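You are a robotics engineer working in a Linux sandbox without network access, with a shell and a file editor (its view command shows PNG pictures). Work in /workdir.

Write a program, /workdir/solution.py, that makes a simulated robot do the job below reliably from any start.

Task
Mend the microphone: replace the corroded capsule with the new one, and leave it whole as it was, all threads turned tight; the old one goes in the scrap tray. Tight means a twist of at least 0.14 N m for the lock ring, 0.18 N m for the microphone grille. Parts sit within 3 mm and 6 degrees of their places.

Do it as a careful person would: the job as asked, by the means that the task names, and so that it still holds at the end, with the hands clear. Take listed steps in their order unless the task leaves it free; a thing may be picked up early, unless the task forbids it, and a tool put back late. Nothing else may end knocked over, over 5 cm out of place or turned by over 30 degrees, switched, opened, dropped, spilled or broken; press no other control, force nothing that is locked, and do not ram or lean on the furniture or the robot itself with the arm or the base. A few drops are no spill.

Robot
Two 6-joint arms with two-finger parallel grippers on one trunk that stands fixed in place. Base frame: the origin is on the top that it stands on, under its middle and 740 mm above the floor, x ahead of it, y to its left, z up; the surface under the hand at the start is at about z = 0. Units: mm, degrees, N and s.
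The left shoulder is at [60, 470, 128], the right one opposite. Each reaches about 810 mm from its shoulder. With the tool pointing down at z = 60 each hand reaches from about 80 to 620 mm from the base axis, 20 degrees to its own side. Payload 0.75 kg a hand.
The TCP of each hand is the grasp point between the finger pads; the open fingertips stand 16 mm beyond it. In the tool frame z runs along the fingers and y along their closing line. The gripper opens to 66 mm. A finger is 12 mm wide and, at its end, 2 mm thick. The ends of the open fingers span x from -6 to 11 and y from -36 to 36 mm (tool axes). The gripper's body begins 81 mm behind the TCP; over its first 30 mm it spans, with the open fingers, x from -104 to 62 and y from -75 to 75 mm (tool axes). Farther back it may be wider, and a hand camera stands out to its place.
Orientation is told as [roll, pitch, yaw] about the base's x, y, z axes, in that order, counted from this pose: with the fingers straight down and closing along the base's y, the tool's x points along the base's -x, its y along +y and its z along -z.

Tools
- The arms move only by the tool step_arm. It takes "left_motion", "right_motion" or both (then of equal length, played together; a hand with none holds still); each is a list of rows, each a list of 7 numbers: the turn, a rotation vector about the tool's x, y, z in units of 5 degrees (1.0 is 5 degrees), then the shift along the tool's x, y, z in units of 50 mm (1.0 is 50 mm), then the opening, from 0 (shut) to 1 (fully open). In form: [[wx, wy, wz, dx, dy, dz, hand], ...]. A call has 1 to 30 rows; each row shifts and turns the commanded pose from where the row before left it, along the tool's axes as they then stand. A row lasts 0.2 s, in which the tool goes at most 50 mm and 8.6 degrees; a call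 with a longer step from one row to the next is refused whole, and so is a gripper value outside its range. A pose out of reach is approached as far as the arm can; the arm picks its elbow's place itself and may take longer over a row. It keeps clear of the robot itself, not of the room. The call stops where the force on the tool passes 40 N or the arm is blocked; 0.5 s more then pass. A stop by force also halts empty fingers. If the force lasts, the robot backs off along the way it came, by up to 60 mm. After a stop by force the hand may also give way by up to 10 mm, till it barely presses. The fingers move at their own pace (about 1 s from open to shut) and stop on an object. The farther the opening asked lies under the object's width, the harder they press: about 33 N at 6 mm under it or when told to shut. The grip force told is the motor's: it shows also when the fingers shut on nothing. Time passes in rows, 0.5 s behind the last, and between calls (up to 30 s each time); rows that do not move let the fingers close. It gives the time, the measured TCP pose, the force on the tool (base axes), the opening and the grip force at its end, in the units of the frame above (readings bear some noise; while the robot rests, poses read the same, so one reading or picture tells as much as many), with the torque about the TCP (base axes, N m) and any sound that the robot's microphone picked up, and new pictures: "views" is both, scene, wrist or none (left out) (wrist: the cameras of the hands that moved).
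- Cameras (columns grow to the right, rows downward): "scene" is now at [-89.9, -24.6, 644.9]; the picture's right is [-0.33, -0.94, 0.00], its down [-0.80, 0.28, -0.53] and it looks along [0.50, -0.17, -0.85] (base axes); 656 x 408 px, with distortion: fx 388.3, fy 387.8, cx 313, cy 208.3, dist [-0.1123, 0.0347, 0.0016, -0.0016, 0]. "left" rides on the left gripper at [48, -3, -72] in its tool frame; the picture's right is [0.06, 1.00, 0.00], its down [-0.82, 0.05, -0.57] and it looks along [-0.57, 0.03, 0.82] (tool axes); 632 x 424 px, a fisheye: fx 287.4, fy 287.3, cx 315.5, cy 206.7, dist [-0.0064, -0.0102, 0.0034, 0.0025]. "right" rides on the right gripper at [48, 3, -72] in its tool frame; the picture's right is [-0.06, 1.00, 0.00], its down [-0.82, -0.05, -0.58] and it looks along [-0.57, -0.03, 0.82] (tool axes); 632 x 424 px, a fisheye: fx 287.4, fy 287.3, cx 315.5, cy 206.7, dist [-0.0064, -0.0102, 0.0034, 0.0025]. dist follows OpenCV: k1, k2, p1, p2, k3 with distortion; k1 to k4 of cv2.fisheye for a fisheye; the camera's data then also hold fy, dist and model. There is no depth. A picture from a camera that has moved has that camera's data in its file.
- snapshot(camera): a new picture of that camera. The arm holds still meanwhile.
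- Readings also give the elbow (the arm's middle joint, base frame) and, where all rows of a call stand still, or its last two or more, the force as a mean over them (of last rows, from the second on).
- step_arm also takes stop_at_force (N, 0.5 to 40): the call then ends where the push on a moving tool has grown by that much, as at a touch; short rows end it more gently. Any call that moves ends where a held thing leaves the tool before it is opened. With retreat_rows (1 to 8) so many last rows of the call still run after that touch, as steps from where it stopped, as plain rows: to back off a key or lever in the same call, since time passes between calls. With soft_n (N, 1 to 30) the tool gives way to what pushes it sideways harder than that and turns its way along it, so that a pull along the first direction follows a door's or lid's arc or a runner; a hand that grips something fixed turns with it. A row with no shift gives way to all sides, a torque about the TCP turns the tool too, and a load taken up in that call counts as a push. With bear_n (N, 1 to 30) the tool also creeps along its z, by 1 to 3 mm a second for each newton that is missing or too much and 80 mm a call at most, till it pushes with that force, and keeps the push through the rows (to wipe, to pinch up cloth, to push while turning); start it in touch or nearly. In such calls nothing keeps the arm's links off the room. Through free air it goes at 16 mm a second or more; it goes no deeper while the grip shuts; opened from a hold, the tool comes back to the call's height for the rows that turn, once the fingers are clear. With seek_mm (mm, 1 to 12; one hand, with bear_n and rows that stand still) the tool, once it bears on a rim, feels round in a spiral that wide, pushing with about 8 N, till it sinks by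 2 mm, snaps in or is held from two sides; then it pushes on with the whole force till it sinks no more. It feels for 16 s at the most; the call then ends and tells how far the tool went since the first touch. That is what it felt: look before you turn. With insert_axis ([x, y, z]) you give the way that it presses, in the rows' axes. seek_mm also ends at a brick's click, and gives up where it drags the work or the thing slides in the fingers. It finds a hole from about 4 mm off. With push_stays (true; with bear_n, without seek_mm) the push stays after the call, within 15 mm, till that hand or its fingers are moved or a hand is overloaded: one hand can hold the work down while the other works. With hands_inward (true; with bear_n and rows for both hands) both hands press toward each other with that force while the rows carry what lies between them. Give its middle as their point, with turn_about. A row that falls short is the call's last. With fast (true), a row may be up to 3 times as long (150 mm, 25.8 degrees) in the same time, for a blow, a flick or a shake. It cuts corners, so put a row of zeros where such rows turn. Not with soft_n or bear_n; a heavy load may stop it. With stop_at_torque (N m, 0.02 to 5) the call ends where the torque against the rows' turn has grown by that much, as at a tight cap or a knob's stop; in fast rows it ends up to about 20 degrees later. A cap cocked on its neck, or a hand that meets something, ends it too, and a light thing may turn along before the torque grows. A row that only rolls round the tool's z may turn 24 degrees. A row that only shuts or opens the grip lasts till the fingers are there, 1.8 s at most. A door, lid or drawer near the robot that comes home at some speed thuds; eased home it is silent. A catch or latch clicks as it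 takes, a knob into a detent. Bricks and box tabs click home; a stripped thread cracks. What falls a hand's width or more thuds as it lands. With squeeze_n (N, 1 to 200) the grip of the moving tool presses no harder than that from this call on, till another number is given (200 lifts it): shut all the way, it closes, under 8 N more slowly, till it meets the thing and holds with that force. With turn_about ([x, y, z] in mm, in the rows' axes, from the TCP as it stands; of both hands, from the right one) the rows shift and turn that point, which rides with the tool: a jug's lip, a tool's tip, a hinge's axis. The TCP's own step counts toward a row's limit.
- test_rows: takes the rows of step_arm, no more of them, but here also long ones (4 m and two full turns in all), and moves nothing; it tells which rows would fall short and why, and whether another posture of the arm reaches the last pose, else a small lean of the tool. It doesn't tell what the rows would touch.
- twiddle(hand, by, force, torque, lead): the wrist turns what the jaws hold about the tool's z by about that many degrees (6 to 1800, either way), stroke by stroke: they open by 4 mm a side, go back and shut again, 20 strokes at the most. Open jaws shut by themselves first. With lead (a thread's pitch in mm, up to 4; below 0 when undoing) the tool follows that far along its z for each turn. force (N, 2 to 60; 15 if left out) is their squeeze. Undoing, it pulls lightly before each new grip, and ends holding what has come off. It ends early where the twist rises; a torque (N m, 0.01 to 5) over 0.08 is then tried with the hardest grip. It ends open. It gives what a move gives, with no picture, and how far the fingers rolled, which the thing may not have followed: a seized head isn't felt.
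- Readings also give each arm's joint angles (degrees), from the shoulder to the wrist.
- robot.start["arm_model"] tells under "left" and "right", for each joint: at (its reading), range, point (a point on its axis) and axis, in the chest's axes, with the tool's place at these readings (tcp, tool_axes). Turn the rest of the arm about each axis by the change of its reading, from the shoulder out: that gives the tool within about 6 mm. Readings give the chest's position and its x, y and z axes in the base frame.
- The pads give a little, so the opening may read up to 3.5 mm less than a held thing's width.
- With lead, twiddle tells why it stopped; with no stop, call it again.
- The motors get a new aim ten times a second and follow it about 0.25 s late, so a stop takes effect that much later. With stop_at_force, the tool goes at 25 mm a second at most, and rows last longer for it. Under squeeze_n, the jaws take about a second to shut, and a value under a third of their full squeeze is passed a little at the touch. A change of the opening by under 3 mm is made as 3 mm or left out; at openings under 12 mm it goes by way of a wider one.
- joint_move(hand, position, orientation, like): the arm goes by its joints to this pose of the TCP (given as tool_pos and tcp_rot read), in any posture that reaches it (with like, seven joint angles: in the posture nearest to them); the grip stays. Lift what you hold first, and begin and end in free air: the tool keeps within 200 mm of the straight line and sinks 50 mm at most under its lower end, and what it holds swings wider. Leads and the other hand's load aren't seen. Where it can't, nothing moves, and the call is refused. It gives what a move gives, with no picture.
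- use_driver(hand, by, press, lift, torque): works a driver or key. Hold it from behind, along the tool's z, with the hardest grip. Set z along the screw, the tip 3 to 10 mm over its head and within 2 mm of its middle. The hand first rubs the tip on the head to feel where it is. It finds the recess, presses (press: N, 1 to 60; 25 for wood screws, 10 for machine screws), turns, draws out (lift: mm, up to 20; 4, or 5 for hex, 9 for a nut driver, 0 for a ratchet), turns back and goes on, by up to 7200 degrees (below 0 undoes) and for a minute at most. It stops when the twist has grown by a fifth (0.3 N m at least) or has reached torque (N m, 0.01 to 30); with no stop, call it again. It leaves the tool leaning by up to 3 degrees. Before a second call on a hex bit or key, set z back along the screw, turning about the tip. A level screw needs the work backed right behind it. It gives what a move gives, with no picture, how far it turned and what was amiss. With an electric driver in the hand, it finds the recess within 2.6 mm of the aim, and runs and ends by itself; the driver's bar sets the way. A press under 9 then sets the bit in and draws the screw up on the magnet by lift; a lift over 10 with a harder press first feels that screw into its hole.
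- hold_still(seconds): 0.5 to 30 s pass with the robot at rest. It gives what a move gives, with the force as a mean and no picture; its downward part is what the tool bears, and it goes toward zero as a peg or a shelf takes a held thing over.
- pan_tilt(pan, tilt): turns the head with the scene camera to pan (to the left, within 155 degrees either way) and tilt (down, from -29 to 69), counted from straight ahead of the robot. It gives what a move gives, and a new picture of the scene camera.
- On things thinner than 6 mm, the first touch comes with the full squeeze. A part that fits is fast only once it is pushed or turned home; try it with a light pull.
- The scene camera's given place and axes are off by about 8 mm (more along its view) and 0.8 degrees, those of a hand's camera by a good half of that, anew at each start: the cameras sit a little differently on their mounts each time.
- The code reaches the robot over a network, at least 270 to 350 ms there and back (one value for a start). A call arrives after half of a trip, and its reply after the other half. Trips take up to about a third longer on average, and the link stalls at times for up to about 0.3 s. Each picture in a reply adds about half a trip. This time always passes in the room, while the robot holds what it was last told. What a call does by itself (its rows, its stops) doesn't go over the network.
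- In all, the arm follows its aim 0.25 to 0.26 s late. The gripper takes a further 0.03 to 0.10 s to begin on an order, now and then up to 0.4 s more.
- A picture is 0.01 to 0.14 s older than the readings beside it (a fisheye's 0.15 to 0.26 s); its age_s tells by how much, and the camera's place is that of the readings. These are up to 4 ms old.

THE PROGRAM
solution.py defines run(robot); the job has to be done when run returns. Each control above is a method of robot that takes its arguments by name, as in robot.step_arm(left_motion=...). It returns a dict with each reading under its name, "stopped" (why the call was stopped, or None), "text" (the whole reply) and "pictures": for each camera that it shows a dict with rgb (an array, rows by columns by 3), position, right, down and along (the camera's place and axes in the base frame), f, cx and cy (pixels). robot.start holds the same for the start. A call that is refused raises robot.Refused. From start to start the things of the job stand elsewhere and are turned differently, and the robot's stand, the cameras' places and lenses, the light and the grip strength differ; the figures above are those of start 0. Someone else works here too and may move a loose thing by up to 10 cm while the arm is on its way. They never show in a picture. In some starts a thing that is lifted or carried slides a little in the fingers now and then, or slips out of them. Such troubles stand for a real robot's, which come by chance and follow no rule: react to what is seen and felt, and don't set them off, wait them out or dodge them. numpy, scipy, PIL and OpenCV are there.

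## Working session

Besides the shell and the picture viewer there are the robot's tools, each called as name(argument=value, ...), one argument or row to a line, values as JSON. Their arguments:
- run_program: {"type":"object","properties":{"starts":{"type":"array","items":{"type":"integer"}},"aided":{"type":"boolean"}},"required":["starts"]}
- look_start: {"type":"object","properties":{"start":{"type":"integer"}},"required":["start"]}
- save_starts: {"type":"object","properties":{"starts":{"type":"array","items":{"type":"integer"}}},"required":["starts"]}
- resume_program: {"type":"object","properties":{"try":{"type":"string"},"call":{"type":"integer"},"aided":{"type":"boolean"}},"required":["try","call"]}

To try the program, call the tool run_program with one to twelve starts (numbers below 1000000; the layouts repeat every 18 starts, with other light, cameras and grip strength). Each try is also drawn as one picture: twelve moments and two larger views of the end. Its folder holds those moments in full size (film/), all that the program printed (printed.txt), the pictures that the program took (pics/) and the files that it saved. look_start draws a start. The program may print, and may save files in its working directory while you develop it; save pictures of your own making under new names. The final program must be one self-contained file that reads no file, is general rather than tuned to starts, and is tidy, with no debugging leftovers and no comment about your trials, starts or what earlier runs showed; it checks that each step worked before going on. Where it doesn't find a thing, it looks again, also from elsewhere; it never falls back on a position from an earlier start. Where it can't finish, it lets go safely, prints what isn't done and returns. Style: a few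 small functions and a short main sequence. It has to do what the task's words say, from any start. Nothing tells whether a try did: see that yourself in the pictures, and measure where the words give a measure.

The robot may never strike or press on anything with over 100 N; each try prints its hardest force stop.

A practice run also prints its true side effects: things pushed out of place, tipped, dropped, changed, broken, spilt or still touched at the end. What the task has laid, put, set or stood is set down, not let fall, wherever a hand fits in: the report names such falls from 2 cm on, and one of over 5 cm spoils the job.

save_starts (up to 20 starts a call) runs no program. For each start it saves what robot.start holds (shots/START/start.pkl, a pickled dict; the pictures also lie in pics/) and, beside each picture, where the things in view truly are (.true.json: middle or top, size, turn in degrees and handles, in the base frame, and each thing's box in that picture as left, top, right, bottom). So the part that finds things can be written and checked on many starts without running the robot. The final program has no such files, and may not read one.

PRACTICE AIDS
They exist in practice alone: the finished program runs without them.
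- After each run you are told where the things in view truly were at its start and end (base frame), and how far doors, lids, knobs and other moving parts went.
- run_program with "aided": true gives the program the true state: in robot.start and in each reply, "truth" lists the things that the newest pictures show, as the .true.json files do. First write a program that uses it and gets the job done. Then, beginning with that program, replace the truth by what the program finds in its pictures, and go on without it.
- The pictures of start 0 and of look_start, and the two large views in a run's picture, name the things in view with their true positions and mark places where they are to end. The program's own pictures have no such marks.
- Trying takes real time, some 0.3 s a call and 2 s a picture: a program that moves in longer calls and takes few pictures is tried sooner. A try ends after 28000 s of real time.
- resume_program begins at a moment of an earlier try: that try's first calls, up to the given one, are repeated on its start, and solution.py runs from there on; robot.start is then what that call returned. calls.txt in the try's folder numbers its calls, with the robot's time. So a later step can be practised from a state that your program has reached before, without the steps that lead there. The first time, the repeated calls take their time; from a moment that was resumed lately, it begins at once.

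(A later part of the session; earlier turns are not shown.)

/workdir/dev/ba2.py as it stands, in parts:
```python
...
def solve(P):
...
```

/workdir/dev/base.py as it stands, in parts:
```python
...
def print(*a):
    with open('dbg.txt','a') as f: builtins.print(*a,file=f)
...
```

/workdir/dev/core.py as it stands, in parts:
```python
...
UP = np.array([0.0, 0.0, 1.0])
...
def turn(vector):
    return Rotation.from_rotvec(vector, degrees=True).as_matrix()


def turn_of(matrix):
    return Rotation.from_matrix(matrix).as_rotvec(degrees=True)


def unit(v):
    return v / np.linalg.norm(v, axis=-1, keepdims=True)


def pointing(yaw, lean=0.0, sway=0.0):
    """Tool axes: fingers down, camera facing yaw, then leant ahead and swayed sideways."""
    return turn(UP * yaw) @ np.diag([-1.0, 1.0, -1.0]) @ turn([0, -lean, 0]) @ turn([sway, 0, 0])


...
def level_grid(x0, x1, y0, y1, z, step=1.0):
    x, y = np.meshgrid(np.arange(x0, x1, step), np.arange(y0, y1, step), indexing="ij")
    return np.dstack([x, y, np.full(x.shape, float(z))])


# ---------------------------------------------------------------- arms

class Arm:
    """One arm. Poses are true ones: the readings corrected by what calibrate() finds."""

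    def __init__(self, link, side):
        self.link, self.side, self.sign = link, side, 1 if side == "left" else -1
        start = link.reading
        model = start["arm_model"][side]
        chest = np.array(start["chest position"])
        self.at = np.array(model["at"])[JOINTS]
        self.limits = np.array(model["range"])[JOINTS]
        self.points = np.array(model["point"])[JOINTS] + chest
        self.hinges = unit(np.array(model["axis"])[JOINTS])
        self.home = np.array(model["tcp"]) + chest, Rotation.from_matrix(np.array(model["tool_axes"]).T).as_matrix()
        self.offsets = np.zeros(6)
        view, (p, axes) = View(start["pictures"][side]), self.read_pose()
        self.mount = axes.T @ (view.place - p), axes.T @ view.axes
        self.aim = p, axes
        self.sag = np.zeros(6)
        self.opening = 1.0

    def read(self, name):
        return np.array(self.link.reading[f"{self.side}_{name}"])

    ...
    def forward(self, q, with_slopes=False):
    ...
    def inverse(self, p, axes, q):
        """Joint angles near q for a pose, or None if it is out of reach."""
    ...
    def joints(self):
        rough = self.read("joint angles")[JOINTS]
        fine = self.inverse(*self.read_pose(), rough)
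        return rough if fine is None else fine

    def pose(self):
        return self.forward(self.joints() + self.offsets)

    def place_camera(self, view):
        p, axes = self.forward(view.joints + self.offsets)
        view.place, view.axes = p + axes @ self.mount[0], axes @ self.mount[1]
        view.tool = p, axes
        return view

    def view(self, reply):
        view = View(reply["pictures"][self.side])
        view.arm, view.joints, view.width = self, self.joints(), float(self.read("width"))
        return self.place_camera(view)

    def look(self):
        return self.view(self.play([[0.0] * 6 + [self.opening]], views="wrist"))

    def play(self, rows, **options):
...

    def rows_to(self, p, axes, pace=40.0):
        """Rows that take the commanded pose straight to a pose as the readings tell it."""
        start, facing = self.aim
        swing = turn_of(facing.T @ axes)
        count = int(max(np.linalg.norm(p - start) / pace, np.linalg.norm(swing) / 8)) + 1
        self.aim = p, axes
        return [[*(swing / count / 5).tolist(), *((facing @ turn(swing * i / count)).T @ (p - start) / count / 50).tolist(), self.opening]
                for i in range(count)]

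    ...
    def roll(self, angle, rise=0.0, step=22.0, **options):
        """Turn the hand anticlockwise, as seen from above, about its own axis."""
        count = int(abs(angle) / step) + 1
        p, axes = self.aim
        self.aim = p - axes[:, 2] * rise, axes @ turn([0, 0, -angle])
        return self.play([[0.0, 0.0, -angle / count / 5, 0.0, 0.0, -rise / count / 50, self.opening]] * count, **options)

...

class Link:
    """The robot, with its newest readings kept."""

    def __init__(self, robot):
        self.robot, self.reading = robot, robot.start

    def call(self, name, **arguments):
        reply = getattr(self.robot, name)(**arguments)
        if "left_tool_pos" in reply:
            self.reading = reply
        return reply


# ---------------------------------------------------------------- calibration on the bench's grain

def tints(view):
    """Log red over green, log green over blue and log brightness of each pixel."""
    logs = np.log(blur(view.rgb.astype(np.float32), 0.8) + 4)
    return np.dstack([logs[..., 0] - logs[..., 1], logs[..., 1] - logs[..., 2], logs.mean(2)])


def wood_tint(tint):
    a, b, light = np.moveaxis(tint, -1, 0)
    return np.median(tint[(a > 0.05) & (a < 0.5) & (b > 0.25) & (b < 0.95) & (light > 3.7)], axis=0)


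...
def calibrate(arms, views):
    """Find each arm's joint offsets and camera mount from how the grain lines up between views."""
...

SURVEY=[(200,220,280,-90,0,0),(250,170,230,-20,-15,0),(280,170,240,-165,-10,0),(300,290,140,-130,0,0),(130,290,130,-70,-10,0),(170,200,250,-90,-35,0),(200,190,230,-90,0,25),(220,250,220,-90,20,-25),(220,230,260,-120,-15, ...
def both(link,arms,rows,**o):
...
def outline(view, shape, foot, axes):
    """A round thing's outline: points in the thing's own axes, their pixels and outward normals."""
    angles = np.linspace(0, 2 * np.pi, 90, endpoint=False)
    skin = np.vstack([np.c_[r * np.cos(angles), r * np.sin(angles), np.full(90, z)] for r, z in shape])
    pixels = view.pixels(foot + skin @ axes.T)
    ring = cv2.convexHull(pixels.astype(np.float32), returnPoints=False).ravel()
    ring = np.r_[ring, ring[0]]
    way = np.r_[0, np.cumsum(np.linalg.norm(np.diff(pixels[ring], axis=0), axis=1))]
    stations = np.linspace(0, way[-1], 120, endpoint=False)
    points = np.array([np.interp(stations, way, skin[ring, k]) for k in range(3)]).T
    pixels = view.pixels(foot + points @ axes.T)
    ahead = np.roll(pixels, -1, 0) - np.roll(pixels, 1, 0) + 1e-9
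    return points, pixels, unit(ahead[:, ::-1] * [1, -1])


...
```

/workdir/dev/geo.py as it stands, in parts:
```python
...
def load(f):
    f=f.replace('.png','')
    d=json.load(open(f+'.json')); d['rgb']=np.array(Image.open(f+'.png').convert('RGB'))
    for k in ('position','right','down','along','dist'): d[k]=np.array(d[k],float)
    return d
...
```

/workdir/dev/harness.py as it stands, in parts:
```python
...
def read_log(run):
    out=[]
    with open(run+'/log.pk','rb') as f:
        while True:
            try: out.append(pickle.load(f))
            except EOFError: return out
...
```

View /workdir/pics/s.png

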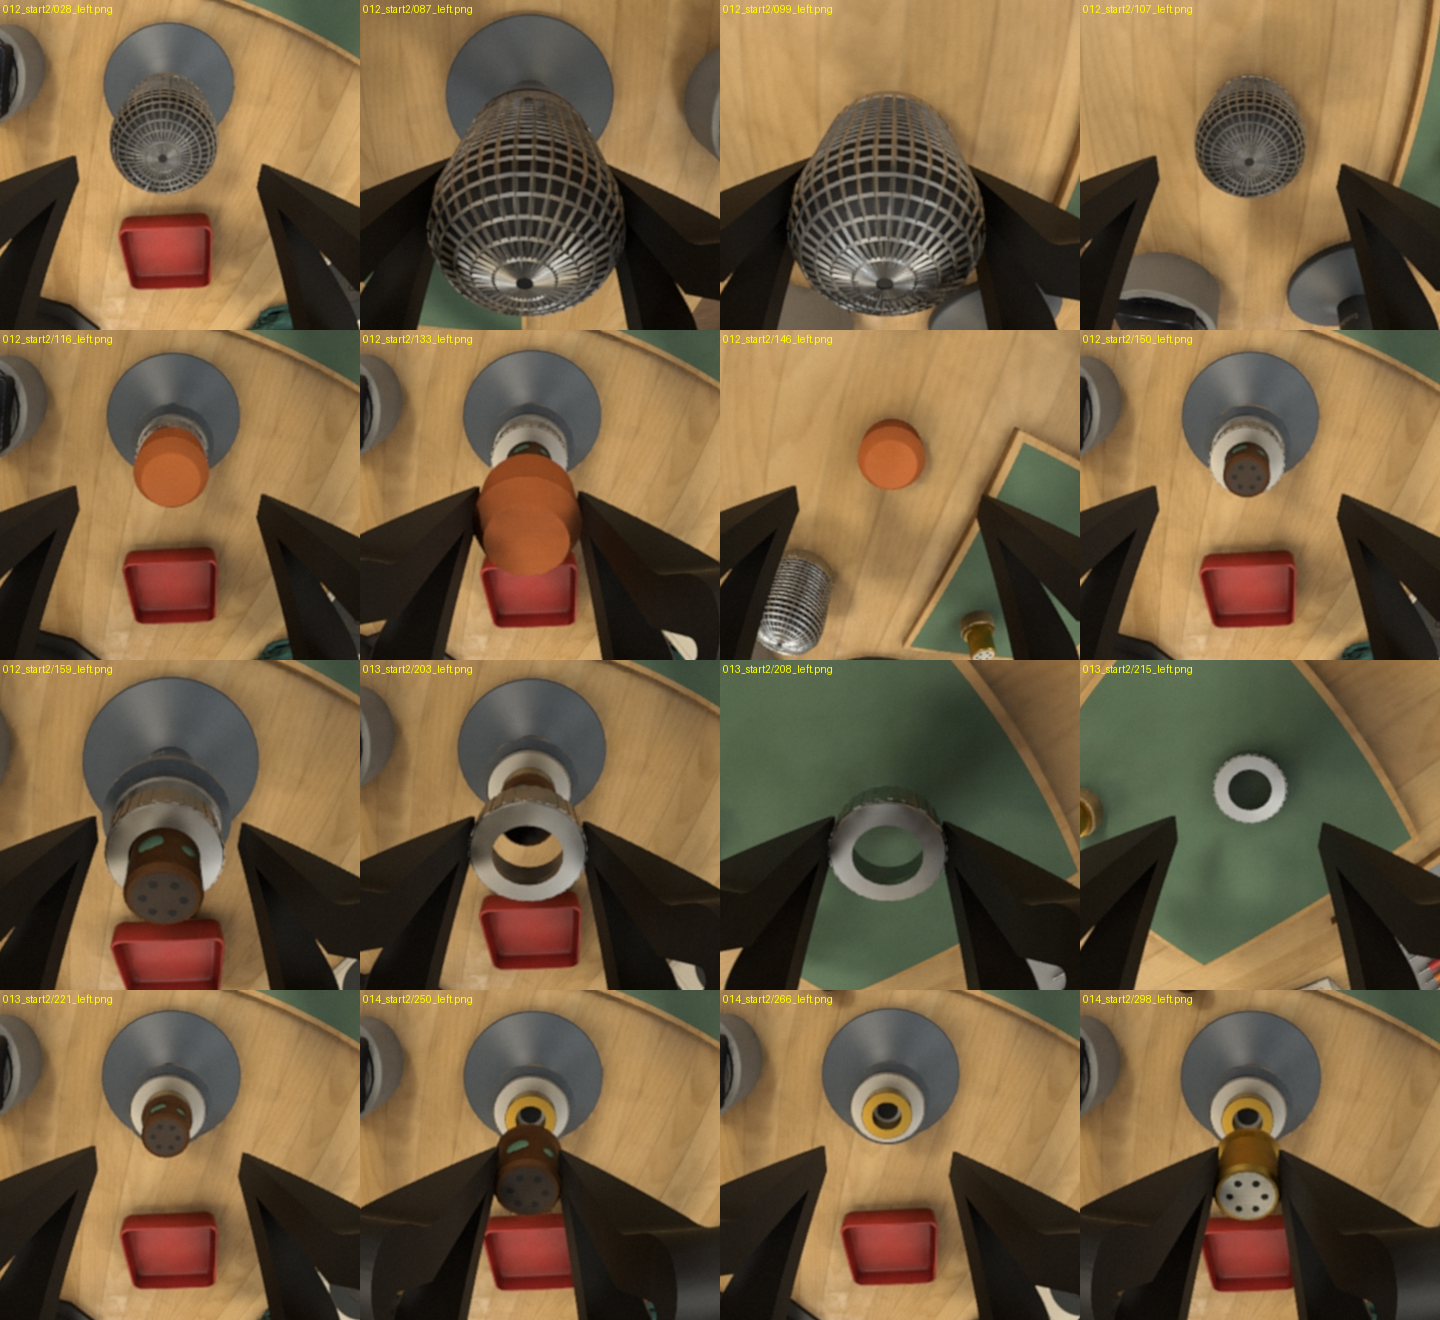

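```bash
mkdir -p /workdir/src && cd /workdir/src && python3 - <<'E'
core=open('/workdir/dev/core.py').read()
a=core.index('# ---------------------------------------------------------------- arms')
b=core.index('# ---------------------------------------------------------------- calibration on')
c=core.index('SURVEY=[')
open('a_geometry.py','w').write(core[:a])
open('c_calibration.py','w').write(core[b:c])
open('b_arms.py','w').write(core[a:b])
E
cat > d_vision.py <<'E'
# ---------------------------------------------------------------- finding things

WOOD, MAT, GREY, BRASS, ORANGE, RED, DARK, UNSEEN = range(8)
TINTS = np.array([(0, 0), (-0.41, -0.17), (-0.19, -0.33), (0.02, 0.7), (0.37, 0.26), (0.62, -0.27)], np.float32)
BENCH = level_grid(0, 400, -400, 400, 0, 4.0)
FOOT = [(62, 2), (62, 10)]


def colours(view):
    """Each pixel's colour class, judged against the bench's wood."""
    if not hasattr(view, "classes"):
        off = tints(view) - view.arm.wood
        view.classes = np.argmin([((off[..., :2] - tint) ** 2).sum(2) for tint in TINTS], axis=0).astype(np.uint8)
        view.classes[(view.classes <= GREY) & (off[..., 2] < -1.45)] = DARK
    return view.classes


def colours_at(view, points):
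    uv = view.pixels(points).astype(np.float32)
    return cv2.remap(colours(view), uv[..., 0], uv[..., 1], cv2.INTER_NEAREST, borderValue=UNSEEN)


def share(views, colour, z):
    """For each cell of the bench at a height, the share of the views that show a colour there."""
    seen = np.array([colours_at(view, BENCH + UP * z) for view in views])
    return ((seen == colour).sum(0) / ((seen < DARK).sum(0) + 0.1 * len(views))).astype(np.float32)


def disc_mean(image, radius):
    size = 2 * round(radius / 4) + 1
    disc = cv2.getStructuringElement(cv2.MORPH_ELLIPSE, (size, size)).astype(np.float32)
    return cv2.filter2D(image, -1, disc / disc.sum())


def blobs(views, colour, radius, z, count=1):
    """The places where a patch of a colour and size stands out most, with how well it does."""
    image = share(views, colour, z)
    score = 2 * disc_mean(image, radius) - disc_mean(image, 1.4 * radius + 4) - disc_mean(image, 2 * radius + 4)
    found = []
    for _ in range(count):
        cell = np.unravel_index(score.argmax(), score.shape)
        found.append((BENCH[cell].copy(), score[cell]))
        score[apart(BENCH, BENCH[cell]) < 2 * radius] = -9
    return found


def apart(a, b):
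    return np.linalg.norm((a - b)[..., :2], axis=-1)


def frame_of(axis):
    side = unit(np.cross(axis, np.eye(3)[np.argmin(abs(axis))]))
    return np.c_[side, np.cross(axis, side), axis]


def circle(radius, z, count):
    angles = np.linspace(0, 2 * np.pi, count, endpoint=False)
    return np.c_[radius * np.cos(angles), radius * np.sin(angles), np.full(count, z)]


def skin_of(profile):
    """Patches of a round thing's surface: their places, normals as long as their areas, and colours."""
    places, normals, paints = [], [], []
    for (r0, z0, _), (r1, z1, colour) in zip([(0, 0, None)] + profile, profile):
        count = int(np.hypot(r1 - r0, z1 - z0) / 4) + 1
        for t in (np.arange(count) + 0.5) / count:
            radius = r0 + t * (r1 - r0)
            places.append(circle(radius, z0 + t * (z1 - z0), 20))
            normals.append(circle(z1 - z0, r0 - r1, 20) * radius / count)
            paints += [colour] * 20
    return np.vstack(places), np.vstack(normals), np.array(paints)


def likeness(views, skin, feet, axis):
    """How well the colours in the views agree with a thing at each of some places, from -1 to 1."""
    places, normals, paints = skin
    axes, total, area = frame_of(axis), 0.0, 0.0
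    for view in views:
        weight = normals @ axes.T @ unit(view.place - feet[0])
        front = weight > 0
        seen = colours_at(view, feet[:, None] + places[front] @ axes.T)
        agree = np.where(seen == paints[front], 1.0, np.where(seen < DARK, -1.0, 0.0))
        total, area = total + agree @ weight[front], area + np.linalg.norm(normals, axis=1).sum() / 4
    return total / area


def around(point, *spans):
    """A grid of places round a point; each span is (reach, step)."""
    steps = [np.arange(-reach, reach + 0.01, step) for reach, step in spans]
    return point + np.stack(np.meshgrid(*steps), -1).reshape(-1, 3)


def best_pose(views, part, poses, *spans):
    """The likeliest of some (middle, axis) poses, each tried on a grid: likeness, middle and axis."""
    tried = []
    for middle, axis in poses:
        middles = around(middle, *spans)
        score = likeness(views, part.skin, middles - axis * part.height / 2, axis)
        tried.append((score.max(), middles[score.argmax()], axis))
    return max(tried, key=lambda entry: entry[0])


def rest_pose(views, part, near):
    """How a part rests near a place, standing or lying: likeness, foot and axis."""
    lying = [(near + UP * (part.radius + 4), axis) for axis in circle(1, 0, 12)]
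    standing = [(near + UP * (part.height / 2 + 5), axis) for axis in (UP, -UP)]
    _, middle, axis = best_pose(views, part, standing + lying, (12, 3), (12, 3), (5, 5))
    turned = [(middle, turn(UP * angle) @ axis) for angle in (0, -8, 8, -16, 16)]
    score, middle, axis = best_pose(views, part, turned[:1] if axis[2] else turned, (3, 1), (3, 1), (3, 1))
    return score, middle - axis * part.height / 2, axis


def outline(view, shape, foot, axes):
    """A round thing's outline: points in the thing's own axes, their pixels and outward normals."""
    skin = np.vstack([circle(r, z, 90) for r, z, *_ in shape])
    pixels = view.pixels(foot + skin @ axes.T)
    ring = cv2.convexHull(pixels.astype(np.float32), returnPoints=False).ravel()
    ring = np.r_[ring, ring[0]]
    way = np.r_[0, np.cumsum(np.linalg.norm(np.diff(pixels[ring], axis=0), axis=1))]
    stations = np.linspace(0, way[-1], 120, endpoint=False)
    points = np.array([np.interp(stations, way, skin[ring, k]) for k in range(3)]).T
    pixels = view.pixels(foot + points @ axes.T)
    ahead = np.roll(pixels, -1, 0) - np.roll(pixels, 1, 0) + 1e-9
    return points, pixels, unit(ahead[:, ::-1] * [1, -1])


def edge_offsets(view, colour, pixels, normals, reach):
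    """How far along each normal the edge of a colour (or any edge) lies, and whether one shows there."""
    steps = np.arange(-reach - 3, reach + 3.1, 0.5)
    uv = (pixels[:, None] + steps[:, None] * normals[:, None]).astype(np.float32)
    rgb, inside = (cv2.remap(x.astype(np.float32), uv[..., 0], uv[..., 1], cv2.INTER_LINEAR)
                   for x in (view.rgb, colours(view) == colour))
    slope = np.linalg.norm(rgb[:, 8:-4] - rgb[:, 4:-8], axis=2)
    change = 1 if colour is None else np.clip(inside[:, :-12] - inside[:, 12:], 0, 1)
    score = slope * change * ((uv > 0) & (uv < view.rgb.shape[1::-1])).all((1, 2))[:, None]
    best = score.argmax(1)
    weight = np.clip(slope - 0.6 * slope[np.arange(len(best)), best][:, None], 0, None)
    weight = weight * (abs(np.arange(slope.shape[1]) - best[:, None]) <= 3)
    return weight @ steps[6:-6] / (weight.sum(1) + 1e-9), score.max(1) > 12


def fit_round(view, marks, foot, axis=UP, ways=np.eye(6)[:2], reaches=(10, 5, 3, 2)):
    """Shift and tip a round thing in some ways till its marks, each a shape and a colour, meet the edges seen."""
    axes = frame_of(axis)

    def moved(x):
        step = x @ ways
        return foot + step[:3], turn(step[3:]) @ axes

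    for reach in reaches:
        edges = []
        for shape, colour in marks:
            points, pixels, normals = outline(view, shape, foot, axes)
            offsets, found = edge_offsets(view, colour, pixels, normals, reach)
            edges.append(np.c_[points, pixels + normals * offsets[:, None], normals][found])
        points, seen, normals = np.split(np.vstack(edges), [3, 5], axis=1)

        def misses(x):
            at, facing = moved(x)
            return np.r_[((view.pixels(at + points @ facing.T) - seen) * normals).sum(1), 0.05 * x]

        fit = least_squares(misses, np.zeros(len(ways)), loss="cauchy", f_scale=reach / 4)
        foot, axes = moved(fit.x)
    return (abs(fit.fun[:-len(ways)]) < 1).sum() / (120 * len(marks)), foot, axes[:, 2]


class Part:
    """A round part: its profile from foot to top, the marks to measure it by, and how it is held."""

    def __init__(self, name, profile, marks, hold, width, squeeze, seat, pitch=0.0, twist=0.0):
        self.name, self.skin, self.marks = name, skin_of(profile), marks or [(profile, profile[-1][2])]
        self.radius, self.height = max(profile)[0], profile[-1][1]
        self.colour = max(profile)[2]
        self.hold, self.width, self.squeeze, self.seat, self.pitch, self.twist = hold, width, squeeze, seat, pitch, twist
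        self.foot, self.axis = None, UP


def capsule(name, colour):
    profile = [(7, 0, DARK), (13, 11, DARK), (13.01, 14, colour), (11, 36, colour), (9, 36.5, colour), (0, 36.5, GREY)]
    return Part(name, profile, [([(9, 36.5)], GREY)], hold=37, width=20.8, squeeze=20, seat=109)


def make_parts():
    dome = [(24, 0), (26.3, 12), (26.3, 45), (24.4, 58), (20, 64), (9, 67), (0, 68)]
    grille = Part("grille", [(r, z, GREY) for r, z in dome], None, hold=34, width=49.7, squeeze=20, seat=100, pitch=1.5, twist=0.18)
    foam = Part("foam sock", [(18.1, 0, ORANGE), (18.1, 21.5, ORANGE), (14.1, 29.5, ORANGE), (0, 29.5, ORANGE)], None,
                hold=25, width=34.3, squeeze=3, seat=126)
    ring = Part("lock ring", [(19, 0, GREY), (19, 15, GREY), (0, 15, GREY)], [([(18.7, 15)], None), ([(11.8, 15)], None)],
                hold=19, width=35.2, squeeze=25, seat=111.5, pitch=1.0, twist=0.14)
    return grille, foam, ring, capsule("old capsule", ORANGE), capsule("new capsule", BRASS)


E
cat > /workdir/dev/lib.py <<'E'
import glob,sys,os,time
for _f in sorted(glob.glob('/workdir/src/[a-z]_*.py')): exec(compile(open(_f).read(),_f,'exec'))
E
cat > /workdir/dev/off.py <<'E'
import sys,os; sys.path.insert(0,'/workdir/dev')
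from lib import *; from harness import *
def setup(run,pics=True):
    log=read_log('/workdir/runs/'+run)
    class Rb: start=fat(log[0][2])
    link=Link(Rb); arms=[Arm(link,s) for s in ('left','right')]; views=[]
    for i,(name,k,r) in enumerate(log[1:],1):
        if 'left_tool_pos' in r: link.reading=r
        for a in arms:
            if a.side in r['pictures'] and (pics is True or len(views)<18 or i in pics):
                v=a.view(fat(r)); v.n=i; v.truth=r.get('truth'); v.file=r['pictures'][a.side]['file']; views.append(v)
    key='/workdir/dev/cache_%s.pk'%abs(int(Rb.start['pictures']['left']['rgb'].sum()))
    if not os.path.exists(key):
        calibrate(arms,views[:18]); pickle.dump([(a.offsets,a.mount) for a in arms],open(key,'wb'))
    for a,(o,m) in zip(arms,pickle.load(open(key,'rb'))):
        a.offsets,a.mount=o,m; a.wood=np.median([wood_tint(tints(v)) for v in views[:18] if v.arm is a],0)
    for v in views: v.arm.place_camera(v)
    return log,arms,views
PAL=np.array([(200,170,110),(60,140,70),(150,150,170),(255,230,0),(255,110,0),(220,0,0),(0,0,0),(0,0,255)],np.uint8)
def paint(v,items,scale=2,col=(0,255,0)):
    im=cv2.resize(v.rgb,None,fx=scale,fy=scale,interpolation=cv2.INTER_CUBIC)
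    for shape,foot,axis in items:
        for u in outline(v,shape,foot,frame_of(axis))[1][::2]: cv2.circle(im,tuple(np.round(((u+.5)*scale-.5)*16).astype(int)),12,col,-1,cv2.LINE_AA,4)
    return im
def save(ims,cols,name='s'):
    ims=list(ims)+[np.zeros_like(ims[0])]*(-len(ims)%cols)
    Image.fromarray(np.vstack([np.hstack(ims[k:k+cols]) for k in range(0,len(ims),cols)])).save(f'/workdir/pics/{name}.png')
E
cat > /workdir/dev/u1.py <<'E'
from off import *
import json
def truth(s):
    T={}
    for c in ('left','right','scene'):
        for t in json.load(open(f'/workdir/shots/{s%18}/pics/000_{c}.true.json'))['things']:
            if 'centre' in t: T[t['name']]=t
    return T
ims=[]
for run in sys.argv[1:]:
    log,arms,views=setup(run,()); V=views[:18]; T=truth(int(run.split('start')[1])); t=time.time()
    new=make_parts()[-1]
    print(run,'mic',T['desk microphone']['centre'][:2],[(p[:2],round(float(s),2)) for p,s in blobs(V,GREY,62,8,2)])
    print('   tray',T.get('scrap tray',{}).get('centre'),[(p[:2],round(float(s),2)) for p,s in blobs(V,RED,58,12,2)])
    b=blobs(V,BRASS,12,22,3); c=T['new capsule']
    print('   cap',c['centre'],c['yaw'],c['tilt'],[(p[:2],round(float(s),2)) for p,s in b])
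    near=sorted(V,key=lambda v:np.linalg.norm(v.place-b[0][0]))[:8]
    for p,s in b[:2]:
        sc,f,a=rest_pose(near,new,p); print('      ',round(sc,2),f+a*18,a,round(time.time()-t,1))
    ims.append(np.ascontiguousarray((np.dstack([share(V,WOOD,0),share(V,MAT,8),share(V,GREY,8)])*255).astype(np.uint8).repeat(3,0).repeat(3,1)[::-1,::-1]))
save(ims,2)
E
cd /workdir/dev && python3 u1.py 005_start2 005_start4 005_start9 005_start14 010_start7
```

```text
005_start2 mic [176.0, 15.0] [(array([176.,  16.]), 0.86), (array([0., 0.]), 0.49)]
   tray [229.0, -184.0, 15.0] [(array([ 228., -184.]), 0.8), (array([212., 356.]), 0.0)]
   cap [225.0, 170.0, 29.0] -90.0 0 [(array([224., 172.]), 0.54), (array([224., 196.]), 0.07), (array([216., 220.]), 0.04)]
       0.22 [225. 167.  29.] [0. 0. 1.] 1.1
       -0.58 [227.03 182.25  24.01] [-0.14 -0.99  0.  ] 1.5
005_start4 mic [218.0, -63.0] [(array([212., -60.]), 0.85), (array([  56., -392.]), 0.33)]
   tray [223.0, -235.0, 15.0] [(array([ 220., -232.]), 0.61), (array([180., 352.]), 0.0)]
   cap [123.0, 104.0, 12.0] -102.0 96 [(array([112.,  92.]), 0.29), (array([112., 116.]), 0.19), (array([104., 316.]), 0.0)]
       -0.24 [105.75 102.97  11.01] [0.99 0.14 0.  ] 1.3
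       -0.26 [105.75 103.97  13.01] [0.99 0.14 0.  ] 1.7
005_start9 mic [152.0, -82.0] [(array([156., -84.]), 0.84), (array([0., 4.]), 0.51)]
   tray [141.0, -234.0, 15.0] [(array([ 148., -232.]), 0.6), (array([172., 344.]), 0.0)]
   cap [117.0, 33.0, 18.0] -14.0 0 [(array([124.,  36.]), 0.51), (array([124.,  12.]), 0.02), (array([360., 192.]), 0.02)]
       0.09 [119.  28.  16.] [0. 0. 1.] 1.2
       0.08 [119.  27.  15.] [0. 0. 1.] 1.5
005_start14 mic [188.0, -26.0] [(array([196., -28.]), 0.83), (array([0., 0.]), 0.48)]
   tray [212.0, -186.0, 15.0] [(array([ 224., -184.]), 0.66), (array([212., 360.]), 0.0)]
   cap [225.0, 170.0, 29.0] -90.0 0 [(array([232., 172.]), 0.51), (array([224., 216.]), 0.05), (array([280.,  84.]), 0.01)]
       0.32 [233. 169.  29.] [0. 0. 1.] 1.2
       -0.75 [223. 201.  31.] [0. 0. 1.] 1.6Traceback (most recent call last):
  File "/workdir/dev/u1.py", line 11, in <module>
    log,arms,views=setup(run,()); V=views[:18]; T=truth(int(run.split('start')[1])); t=time.time()
                   ~~~~~^^^^^^^^
  File "/workdir/dev/off.py", line 14, in setup
    calibrate(arms,views[:18]); pickle.dump([(a.offsets,a.mount) for a in arms],open(key,'wb'))
    ~~~~~~~~~^^^^^^^^^^^^^^^^^
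  File "/workdir/src/c_calibration.py", line 84, in calibrate
    first, second, first_rays, second_rays = map(np.array, zip(*pairs))
    ^^^^^^^^^^^^^^^^^^^^^^^^^^^^^^^^^^^^^^
ValueError: not enough values to unpack (expected 4, got 0)
```

View /workdir/pics/s.png

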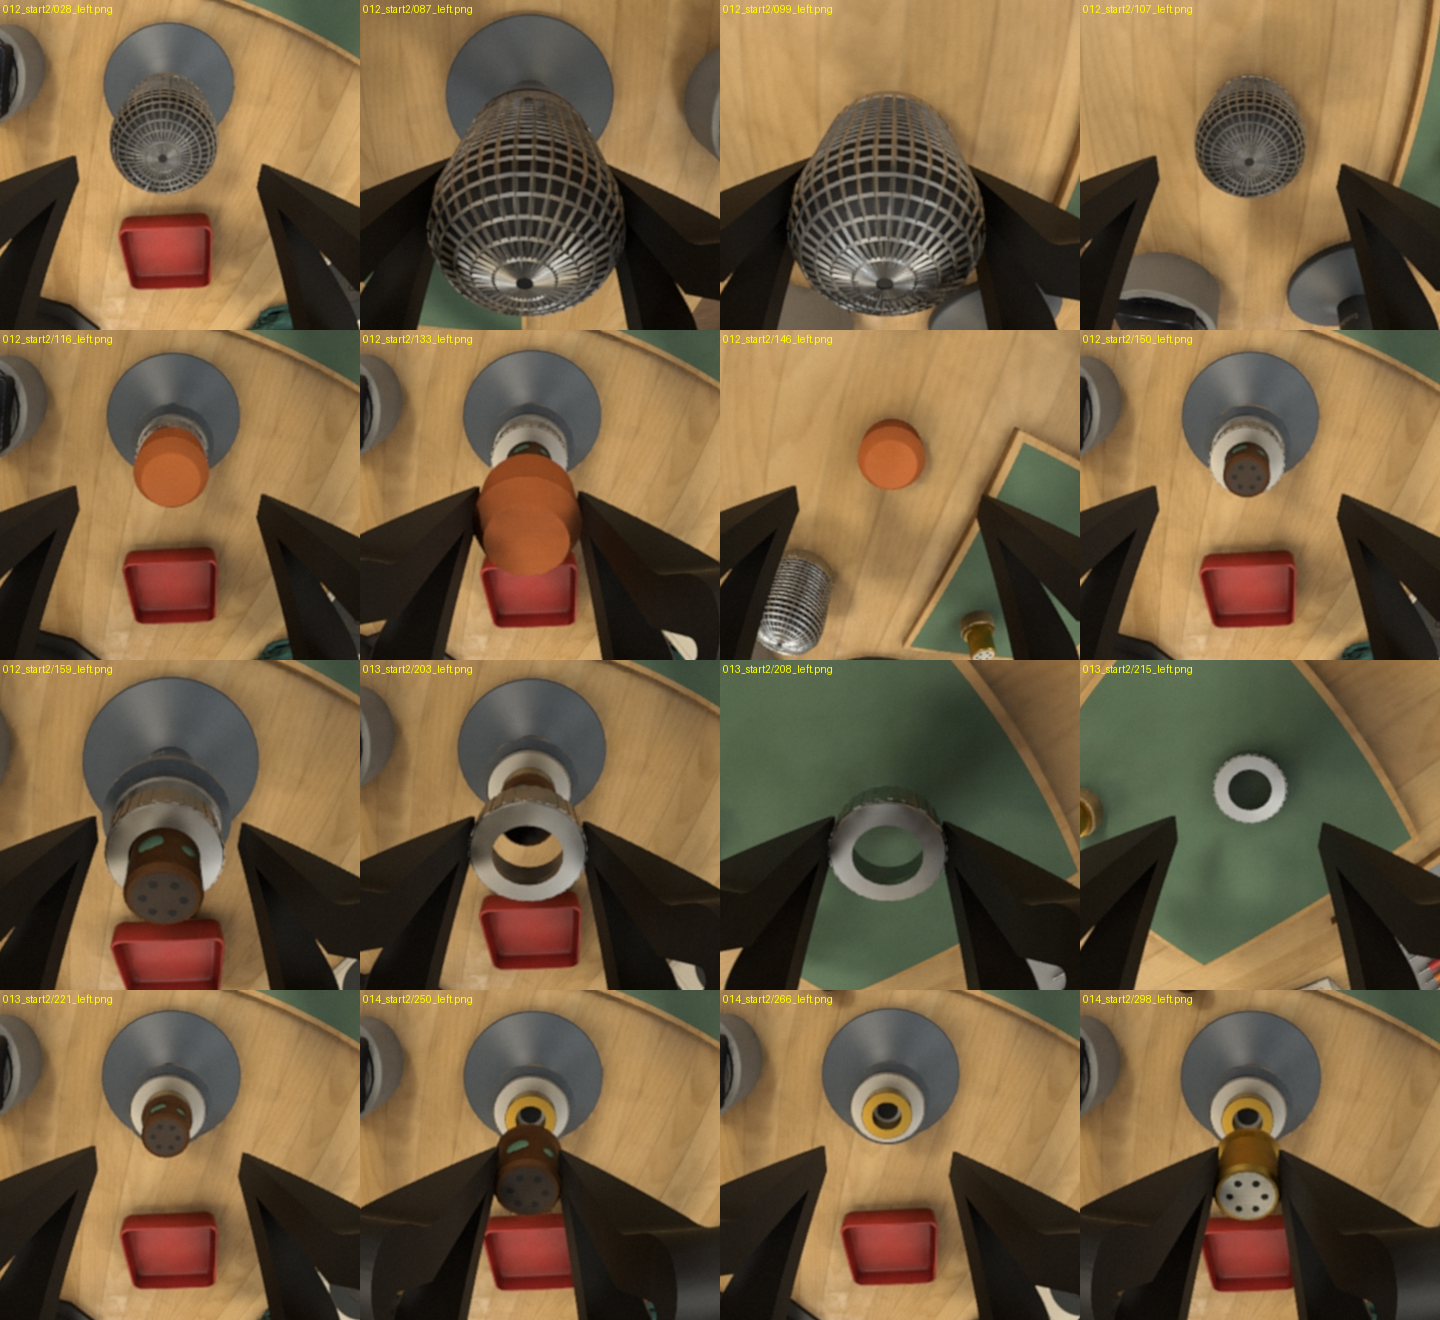

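```bash
cd /workdir/dev && cat > u2.py <<'E'
from off import *
ims=[]
for run in sys.argv[1:]:
    log,arms,views=setup(run,()); V=views[:18]
    p=blobs(V,BRASS,12,22,3)[0][0]+UP*20
    near=sorted(V,key=lambda v:np.linalg.norm(v.place-p))[:8]
    for f in (lambda v:v.rgb,lambda v:PAL[colours(v)]):
      for v in near:
        u=v.pixels(p); ims.append(cv2.resize(cv2.getRectSubPix(f(v),(56,56),tuple(np.round(u).astype(float))),None,fx=3,fy=3,interpolation=cv2.INTER_NEAREST))
save(ims,8)
E
python3 u2.py 005_start2 005_start4 005_start9
```

```text
(no output)
```

View /workdir/pics/s.png

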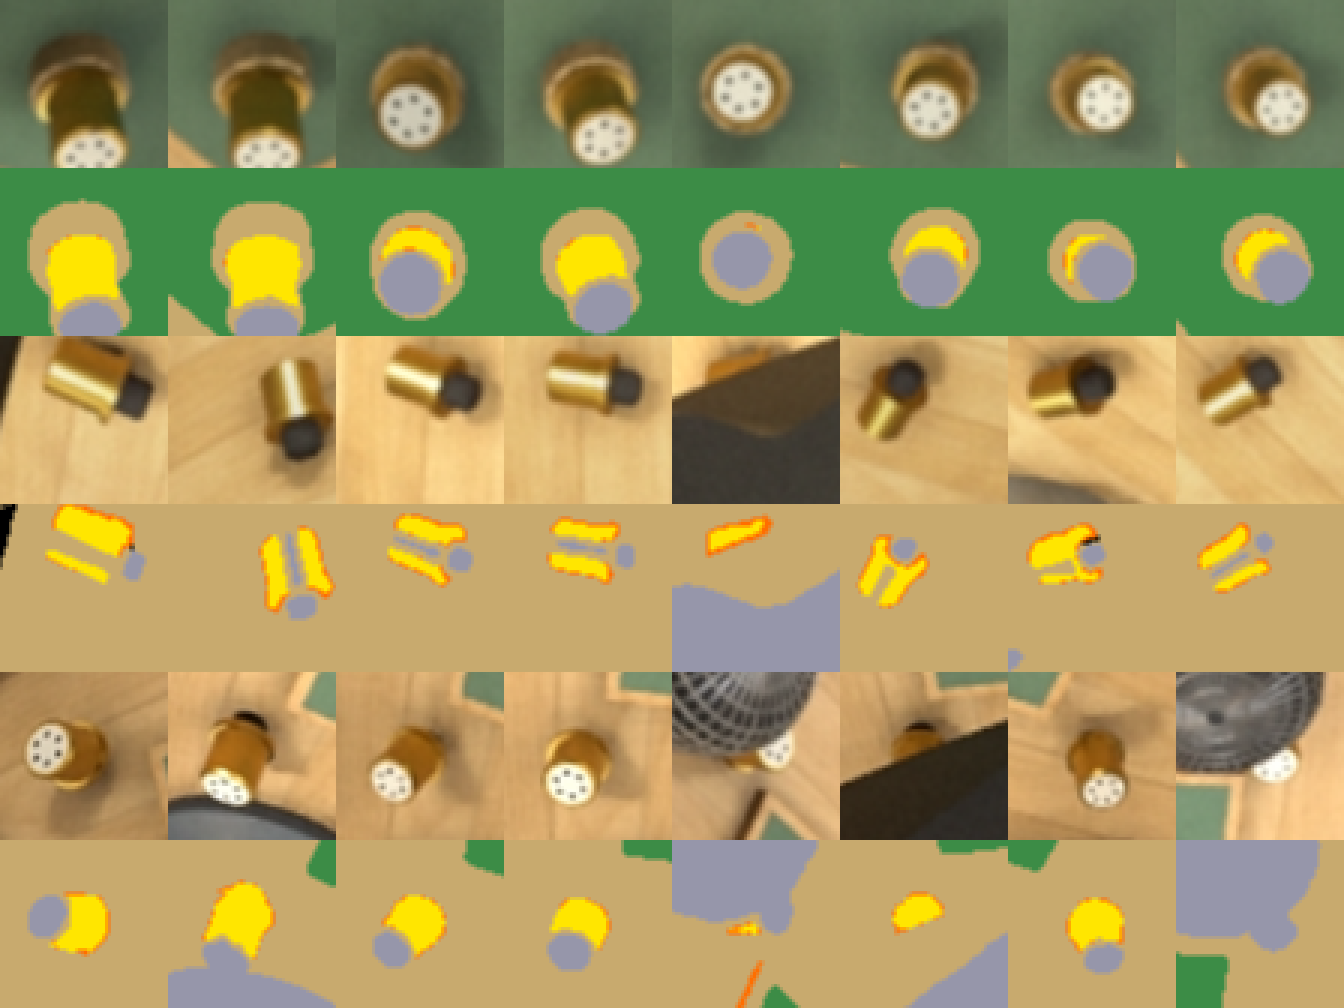

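```bash
cd /workdir/src && python3 - <<'E'
import re
s=open('d_vision.py').read()
s=s.replace("view.classes[(view.classes <= GREY) & (off[..., 2] < -1.45)] = DARK","view.classes[(view.classes == GREY) & (off[..., 2] < -0.9) | (view.classes < GREY) & (off[..., 2] < -1.45)] = DARK")
s=s.replace("np.where(seen < DARK, -1.0, 0.0))","np.where(seen < DARK, -0.3, 0.0))").replace("from -1 to 1.","1 at best.")
s=s.replace("for x in (view.rgb, colours(view) == colour))","for x in (view.rgb, np.isin(colours(view), [GREY, DARK] if colour == GREY else colour)))")
s=s.replace("""    side = unit(np.cross(axis, np.eye(3)[np.argmin(abs(axis))]))
""","""    side = unit(np.cross(axis, UP if abs(axis[2]) < 0.7 else [1.0, 0, 0]))
""")
s=s.replace("""        count = int(np.hypot(r1 - r0, z1 - z0) / 4) + 1
""","""        count = int(np.hypot(r1 - r0, z1 - z0) / 4) + 1 if colour is not None else 0
""")
s=s.replace("""        self.colour = max(profile)[2]
""","""        self.colour = colour
""").replace("def __init__(self, name, profile, marks,","def __init__(self, name, colour, profile, marks,")
s=s.replace("marks or [(profile, profile[-1][2])]","marks or [(profile, colour)]").replace("max(profile)[0], profile","max(r for r, *_ in profile), profile")
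s=s.replace("(13.01, 14","(13, 14").replace("Part(name, profile,","Part(name, colour, profile,").replace('Part("grille", ','Part("grille", GREY, ').replace('Part("foam sock", ','Part("foam sock", ORANGE, ').replace('Part("lock ring", ','Part("lock ring", GREY, ')
s=s.replace("[(19, 0, GREY), (19, 15, GREY), (0, 15, GREY)]","[(14, 0, None), (19, 0, GREY), (19, 15, GREY), (11.8, 15, GREY)]")
s=s.replace("FOOT = [(62, 2), (62, 10)]","FOOT = [([(62, 2), (62, 10)], GREY)]")
s=s.replace("        self.foot, self.axis = None, UP\n","        self.foot, self.axis, self.mounted = None, UP, True\n")
open('d_vision.py','w').write(s)

s=open('b_arms.py').read()
a=s.index('    def rows_to'); b=s.index('class Link')
s=s[:a]+'''    def solve(self, p, axes):
        """Joint angles for a pose, elbow up and well within the joints' ranges, or None."""
        bearing = self.bearing(p)
        twist = wrapped(np.degrees(np.arctan2(-axes[0, 1], axes[1, 1])) - bearing)
        q = self.inverse(p, axes, np.array([-self.sign * bearing, 10, 65, 0, 105, self.sign * twist]))
        if q is not None:
            q = wrapped(q - self.offsets)
            if (q > self.limits[:, 0] + [6, 6, 14, 6, 120, 6]).all() and (q < self.limits[:, 1] - 6).all():
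                return q
        return None

    def bearing(self, p):
        """The direction from the shoulder to a point, as a yaw."""
        return np.degrees(np.arctan2(*(p - self.points[0])[1::-1]))

    def twist(self):
        """How far the hand is turned from the middle of its roll, anticlockwise from above."""
        return self.sign * self.joints()[5]

    def down(self, p, twist=None):
        return pointing(self.bearing(p) + (self.twist() if twist is None else twist) + self.sign * self.offsets[5])

    def rows_to(self, goal, pace=40.0):
        """Rows that take the commanded pose along a straight line to the pose of some joint angles."""
        (start, facing), end = self.aim, self.forward(goal)[0]
        now = self.joints()
        swing = (goal - now) * [1, 0, 0, 1, 0, 1]
        count = int(max(np.linalg.norm(end - start) / pace, 1))
        while True:
            lead = turn_of(facing @ self.forward(now)[1].T)
            way = [turn(lead * (1 - t)) @ self.forward(now + t * (goal - now))[1] for t in np.linspace(0, 1, count + 1)]
            turns = np.array([turn_of(a.T @ b) for a, b in zip(way, way[1:])])
            excess = max(np.linalg.norm(turns, axis=1).max() / 8, np.linalg.norm(end - start) / count / pace)
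            if excess <= 1:
                break
            count = int(count * excess) + 1
        self.aim = end, way[-1]
        return [[*(step / 5).tolist(), *(axes.T @ (end - start) / count / 50).tolist(), self.opening] for step, axes in zip(turns, way)]

    def move(self, p, axes, pace=40.0, goal=None):
        """One straight move that allows for the joints' friction and sag; gives how far it fell short."""
        now = self.joints()
        if goal is None:
            goal = self.inverse(p, axes, now + self.offsets)
            if goal is None:
                raise Setback("a place is out of reach")
            goal = goal - self.offsets
        if self.play(self.rows_to(goal + self.sag + PLAY * np.clip((goal - now) / 0.15, -1, 1), pace))["stopped"]:
            raise Setback("a move was stopped: " + self.link.reading["stopped"])
        self.lag = goal - self.joints()
        return self.pose()[0] - p

    def learn_sag(self):
        self.sag = np.clip(self.sag + 0.7 * self.lag, -3, 3)

    def settle(self, p, axes, within=0.7, tries=6):
        """Close in on a pose, in free air."""
        for _ in range(tries):
            at, facing = self.pose()
            if apart(at, p) < within and abs(at[2] - p[2]) < 2 * within and np.linalg.norm(turn_of(facing @ axes.T)) < within:
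                return
            self.move(p, axes, 25.0)
            self.learn_sag()

    def descend(self, p, axes, step=12.0):
        """Go straight down in short steps; False as soon as something holds the hand up."""
        top = self.pose()[0][2]
        for z in np.linspace(top, p[2], int(abs(top - p[2]) / step) + 2)[1:]:
            if self.move(level(p, z), axes, 8.0)[2] > 3.5:
                return False
            self.learn_sag()
        return True

    def rise(self, z, pace=25.0):
        p, axes = self.pose()
        if p[2] < z - 3:
            self.move(level(p, z), axes, pace)
            self.learn_sag()

    def travel(self, p, axes):
        """Go to a pose by way of a height that clears everything."""
        over = level(p, max(p[2], SAFE))
        goal = self.solve(over, axes)
        if goal is None:
            raise Setback("a place is out of reach")
        if apart(self.pose()[0], p) > 25 or abs(goal - self.joints()).max() > 30:
            self.rise(SAFE)
            self.move(over, axes, goal=goal)
            self.learn_sag()
        if np.linalg.norm(self.pose()[0] - p) > 6:
            self.move(p, axes, 25.0)
            self.learn_sag()

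    def roll(self, angle, rise=0.0, step=22.0, **options):
        """Turn the hand anticlockwise, as seen from above, about its own axis."""
        count = int(abs(angle) / step) + 1
        p, axes = self.aim
        self.aim = p - axes[:, 2] * rise, axes @ turn([0, 0, -angle])
        return self.play([[0.0, 0.0, -angle / count / 5, 0.0, 0.0, -rise / count / 50, self.opening]] * count, **options)

    def grip(self, width, **options):
        self.play([[0.0] * 6 + [float(np.clip(width / 66, 0, 1))]], **options)
        return self.width()

    def width(self):
        return float(self.read("width"))


'''+s[b:]
s=s.replace("        swing = (goal - now) * [1, 0, 0, 1, 0, 1]\n","").replace("self.sag = np.zeros(6)\n","self.sag = self.lag = np.zeros(6)\n").replace(', view.width = self, self.joints(), float(self.read("width"))',' = self, self.joints()')
s=s.replace('''class Arm:''','''class Setback(Exception):
    """A step went wrong; it may be tried again after a new look."""


class Arm:''')
open('b_arms.py','w').write(s)

s=open('a_geometry.py').read()
s=s.replace('''def pointing(''','''def wrapped(angle):
    return (angle + 180) % 360 - 180


def apart(a, b):
    """Distance as seen from above."""
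    return np.linalg.norm((a - b)[..., :2], axis=-1)


def level(p, z):
    return np.array([p[0], p[1], z], float)


def pointing(''').replace("PLAY = ","SAFE, HOVER = 205.0, 66.0\nPLAY = ")
open('a_geometry.py','w').write(s)
s=open('d_vision.py').read()
s=s.replace('''def apart(a, b):
    return np.linalg.norm((a - b)[..., :2], axis=-1)


''','')
open('d_vision.py','w').write(s)
E
cd ../dev; python3 u1.py 005_start2 005_start4 005_start9 005_start14 | grep -v 'mic\|tray'
```

```text
   cap [225.0, 170.0, 29.0] -90.0 0 [(array([224., 172.]), 0.61), (array([224., 196.]), 0.07), (array([216., 220.]), 0.04)]
       0.43 [225. 167.  29.] [0. 0. 1.] 1.2
       -0.01 [223.97 181.25  24.  ] [ 0.14 -0.99  0.  ] 1.6
   cap [123.0, 104.0, 12.0] -102.0 96 [(array([112.,  92.]), 0.31), (array([112., 116.]), 0.2), (array([104., 316.]), 0.0)]
       0.22 [115.25 104.97  12.  ] [-0.99  0.14  0.  ] 1.3
       0.22 [115.25 104.97  12.  ] [-0.99  0.14  0.  ] 1.6
   cap [117.0, 33.0, 18.0] -14.0 0 [(array([124.,  36.]), 0.52), (array([124.,  12.]), 0.02), (array([360., 192.]), 0.02)]
       0.39 [119.  28.  16.] [0. 0. 1.] 1.2
       0.38 [119.  27.  15.] [0. 0. 1.] 1.4
   cap [225.0, 170.0, 29.0] -90.0 0 [(array([232., 172.]), 0.52), (array([224., 216.]), 0.05), (array([280.,  84.]), 0.01)]
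       0.49 [232. 168.  28.] [0. 0. 1.] 1.2
       -0.22 [223. 201.  31.] [0. 0. 1.] 1.5
```

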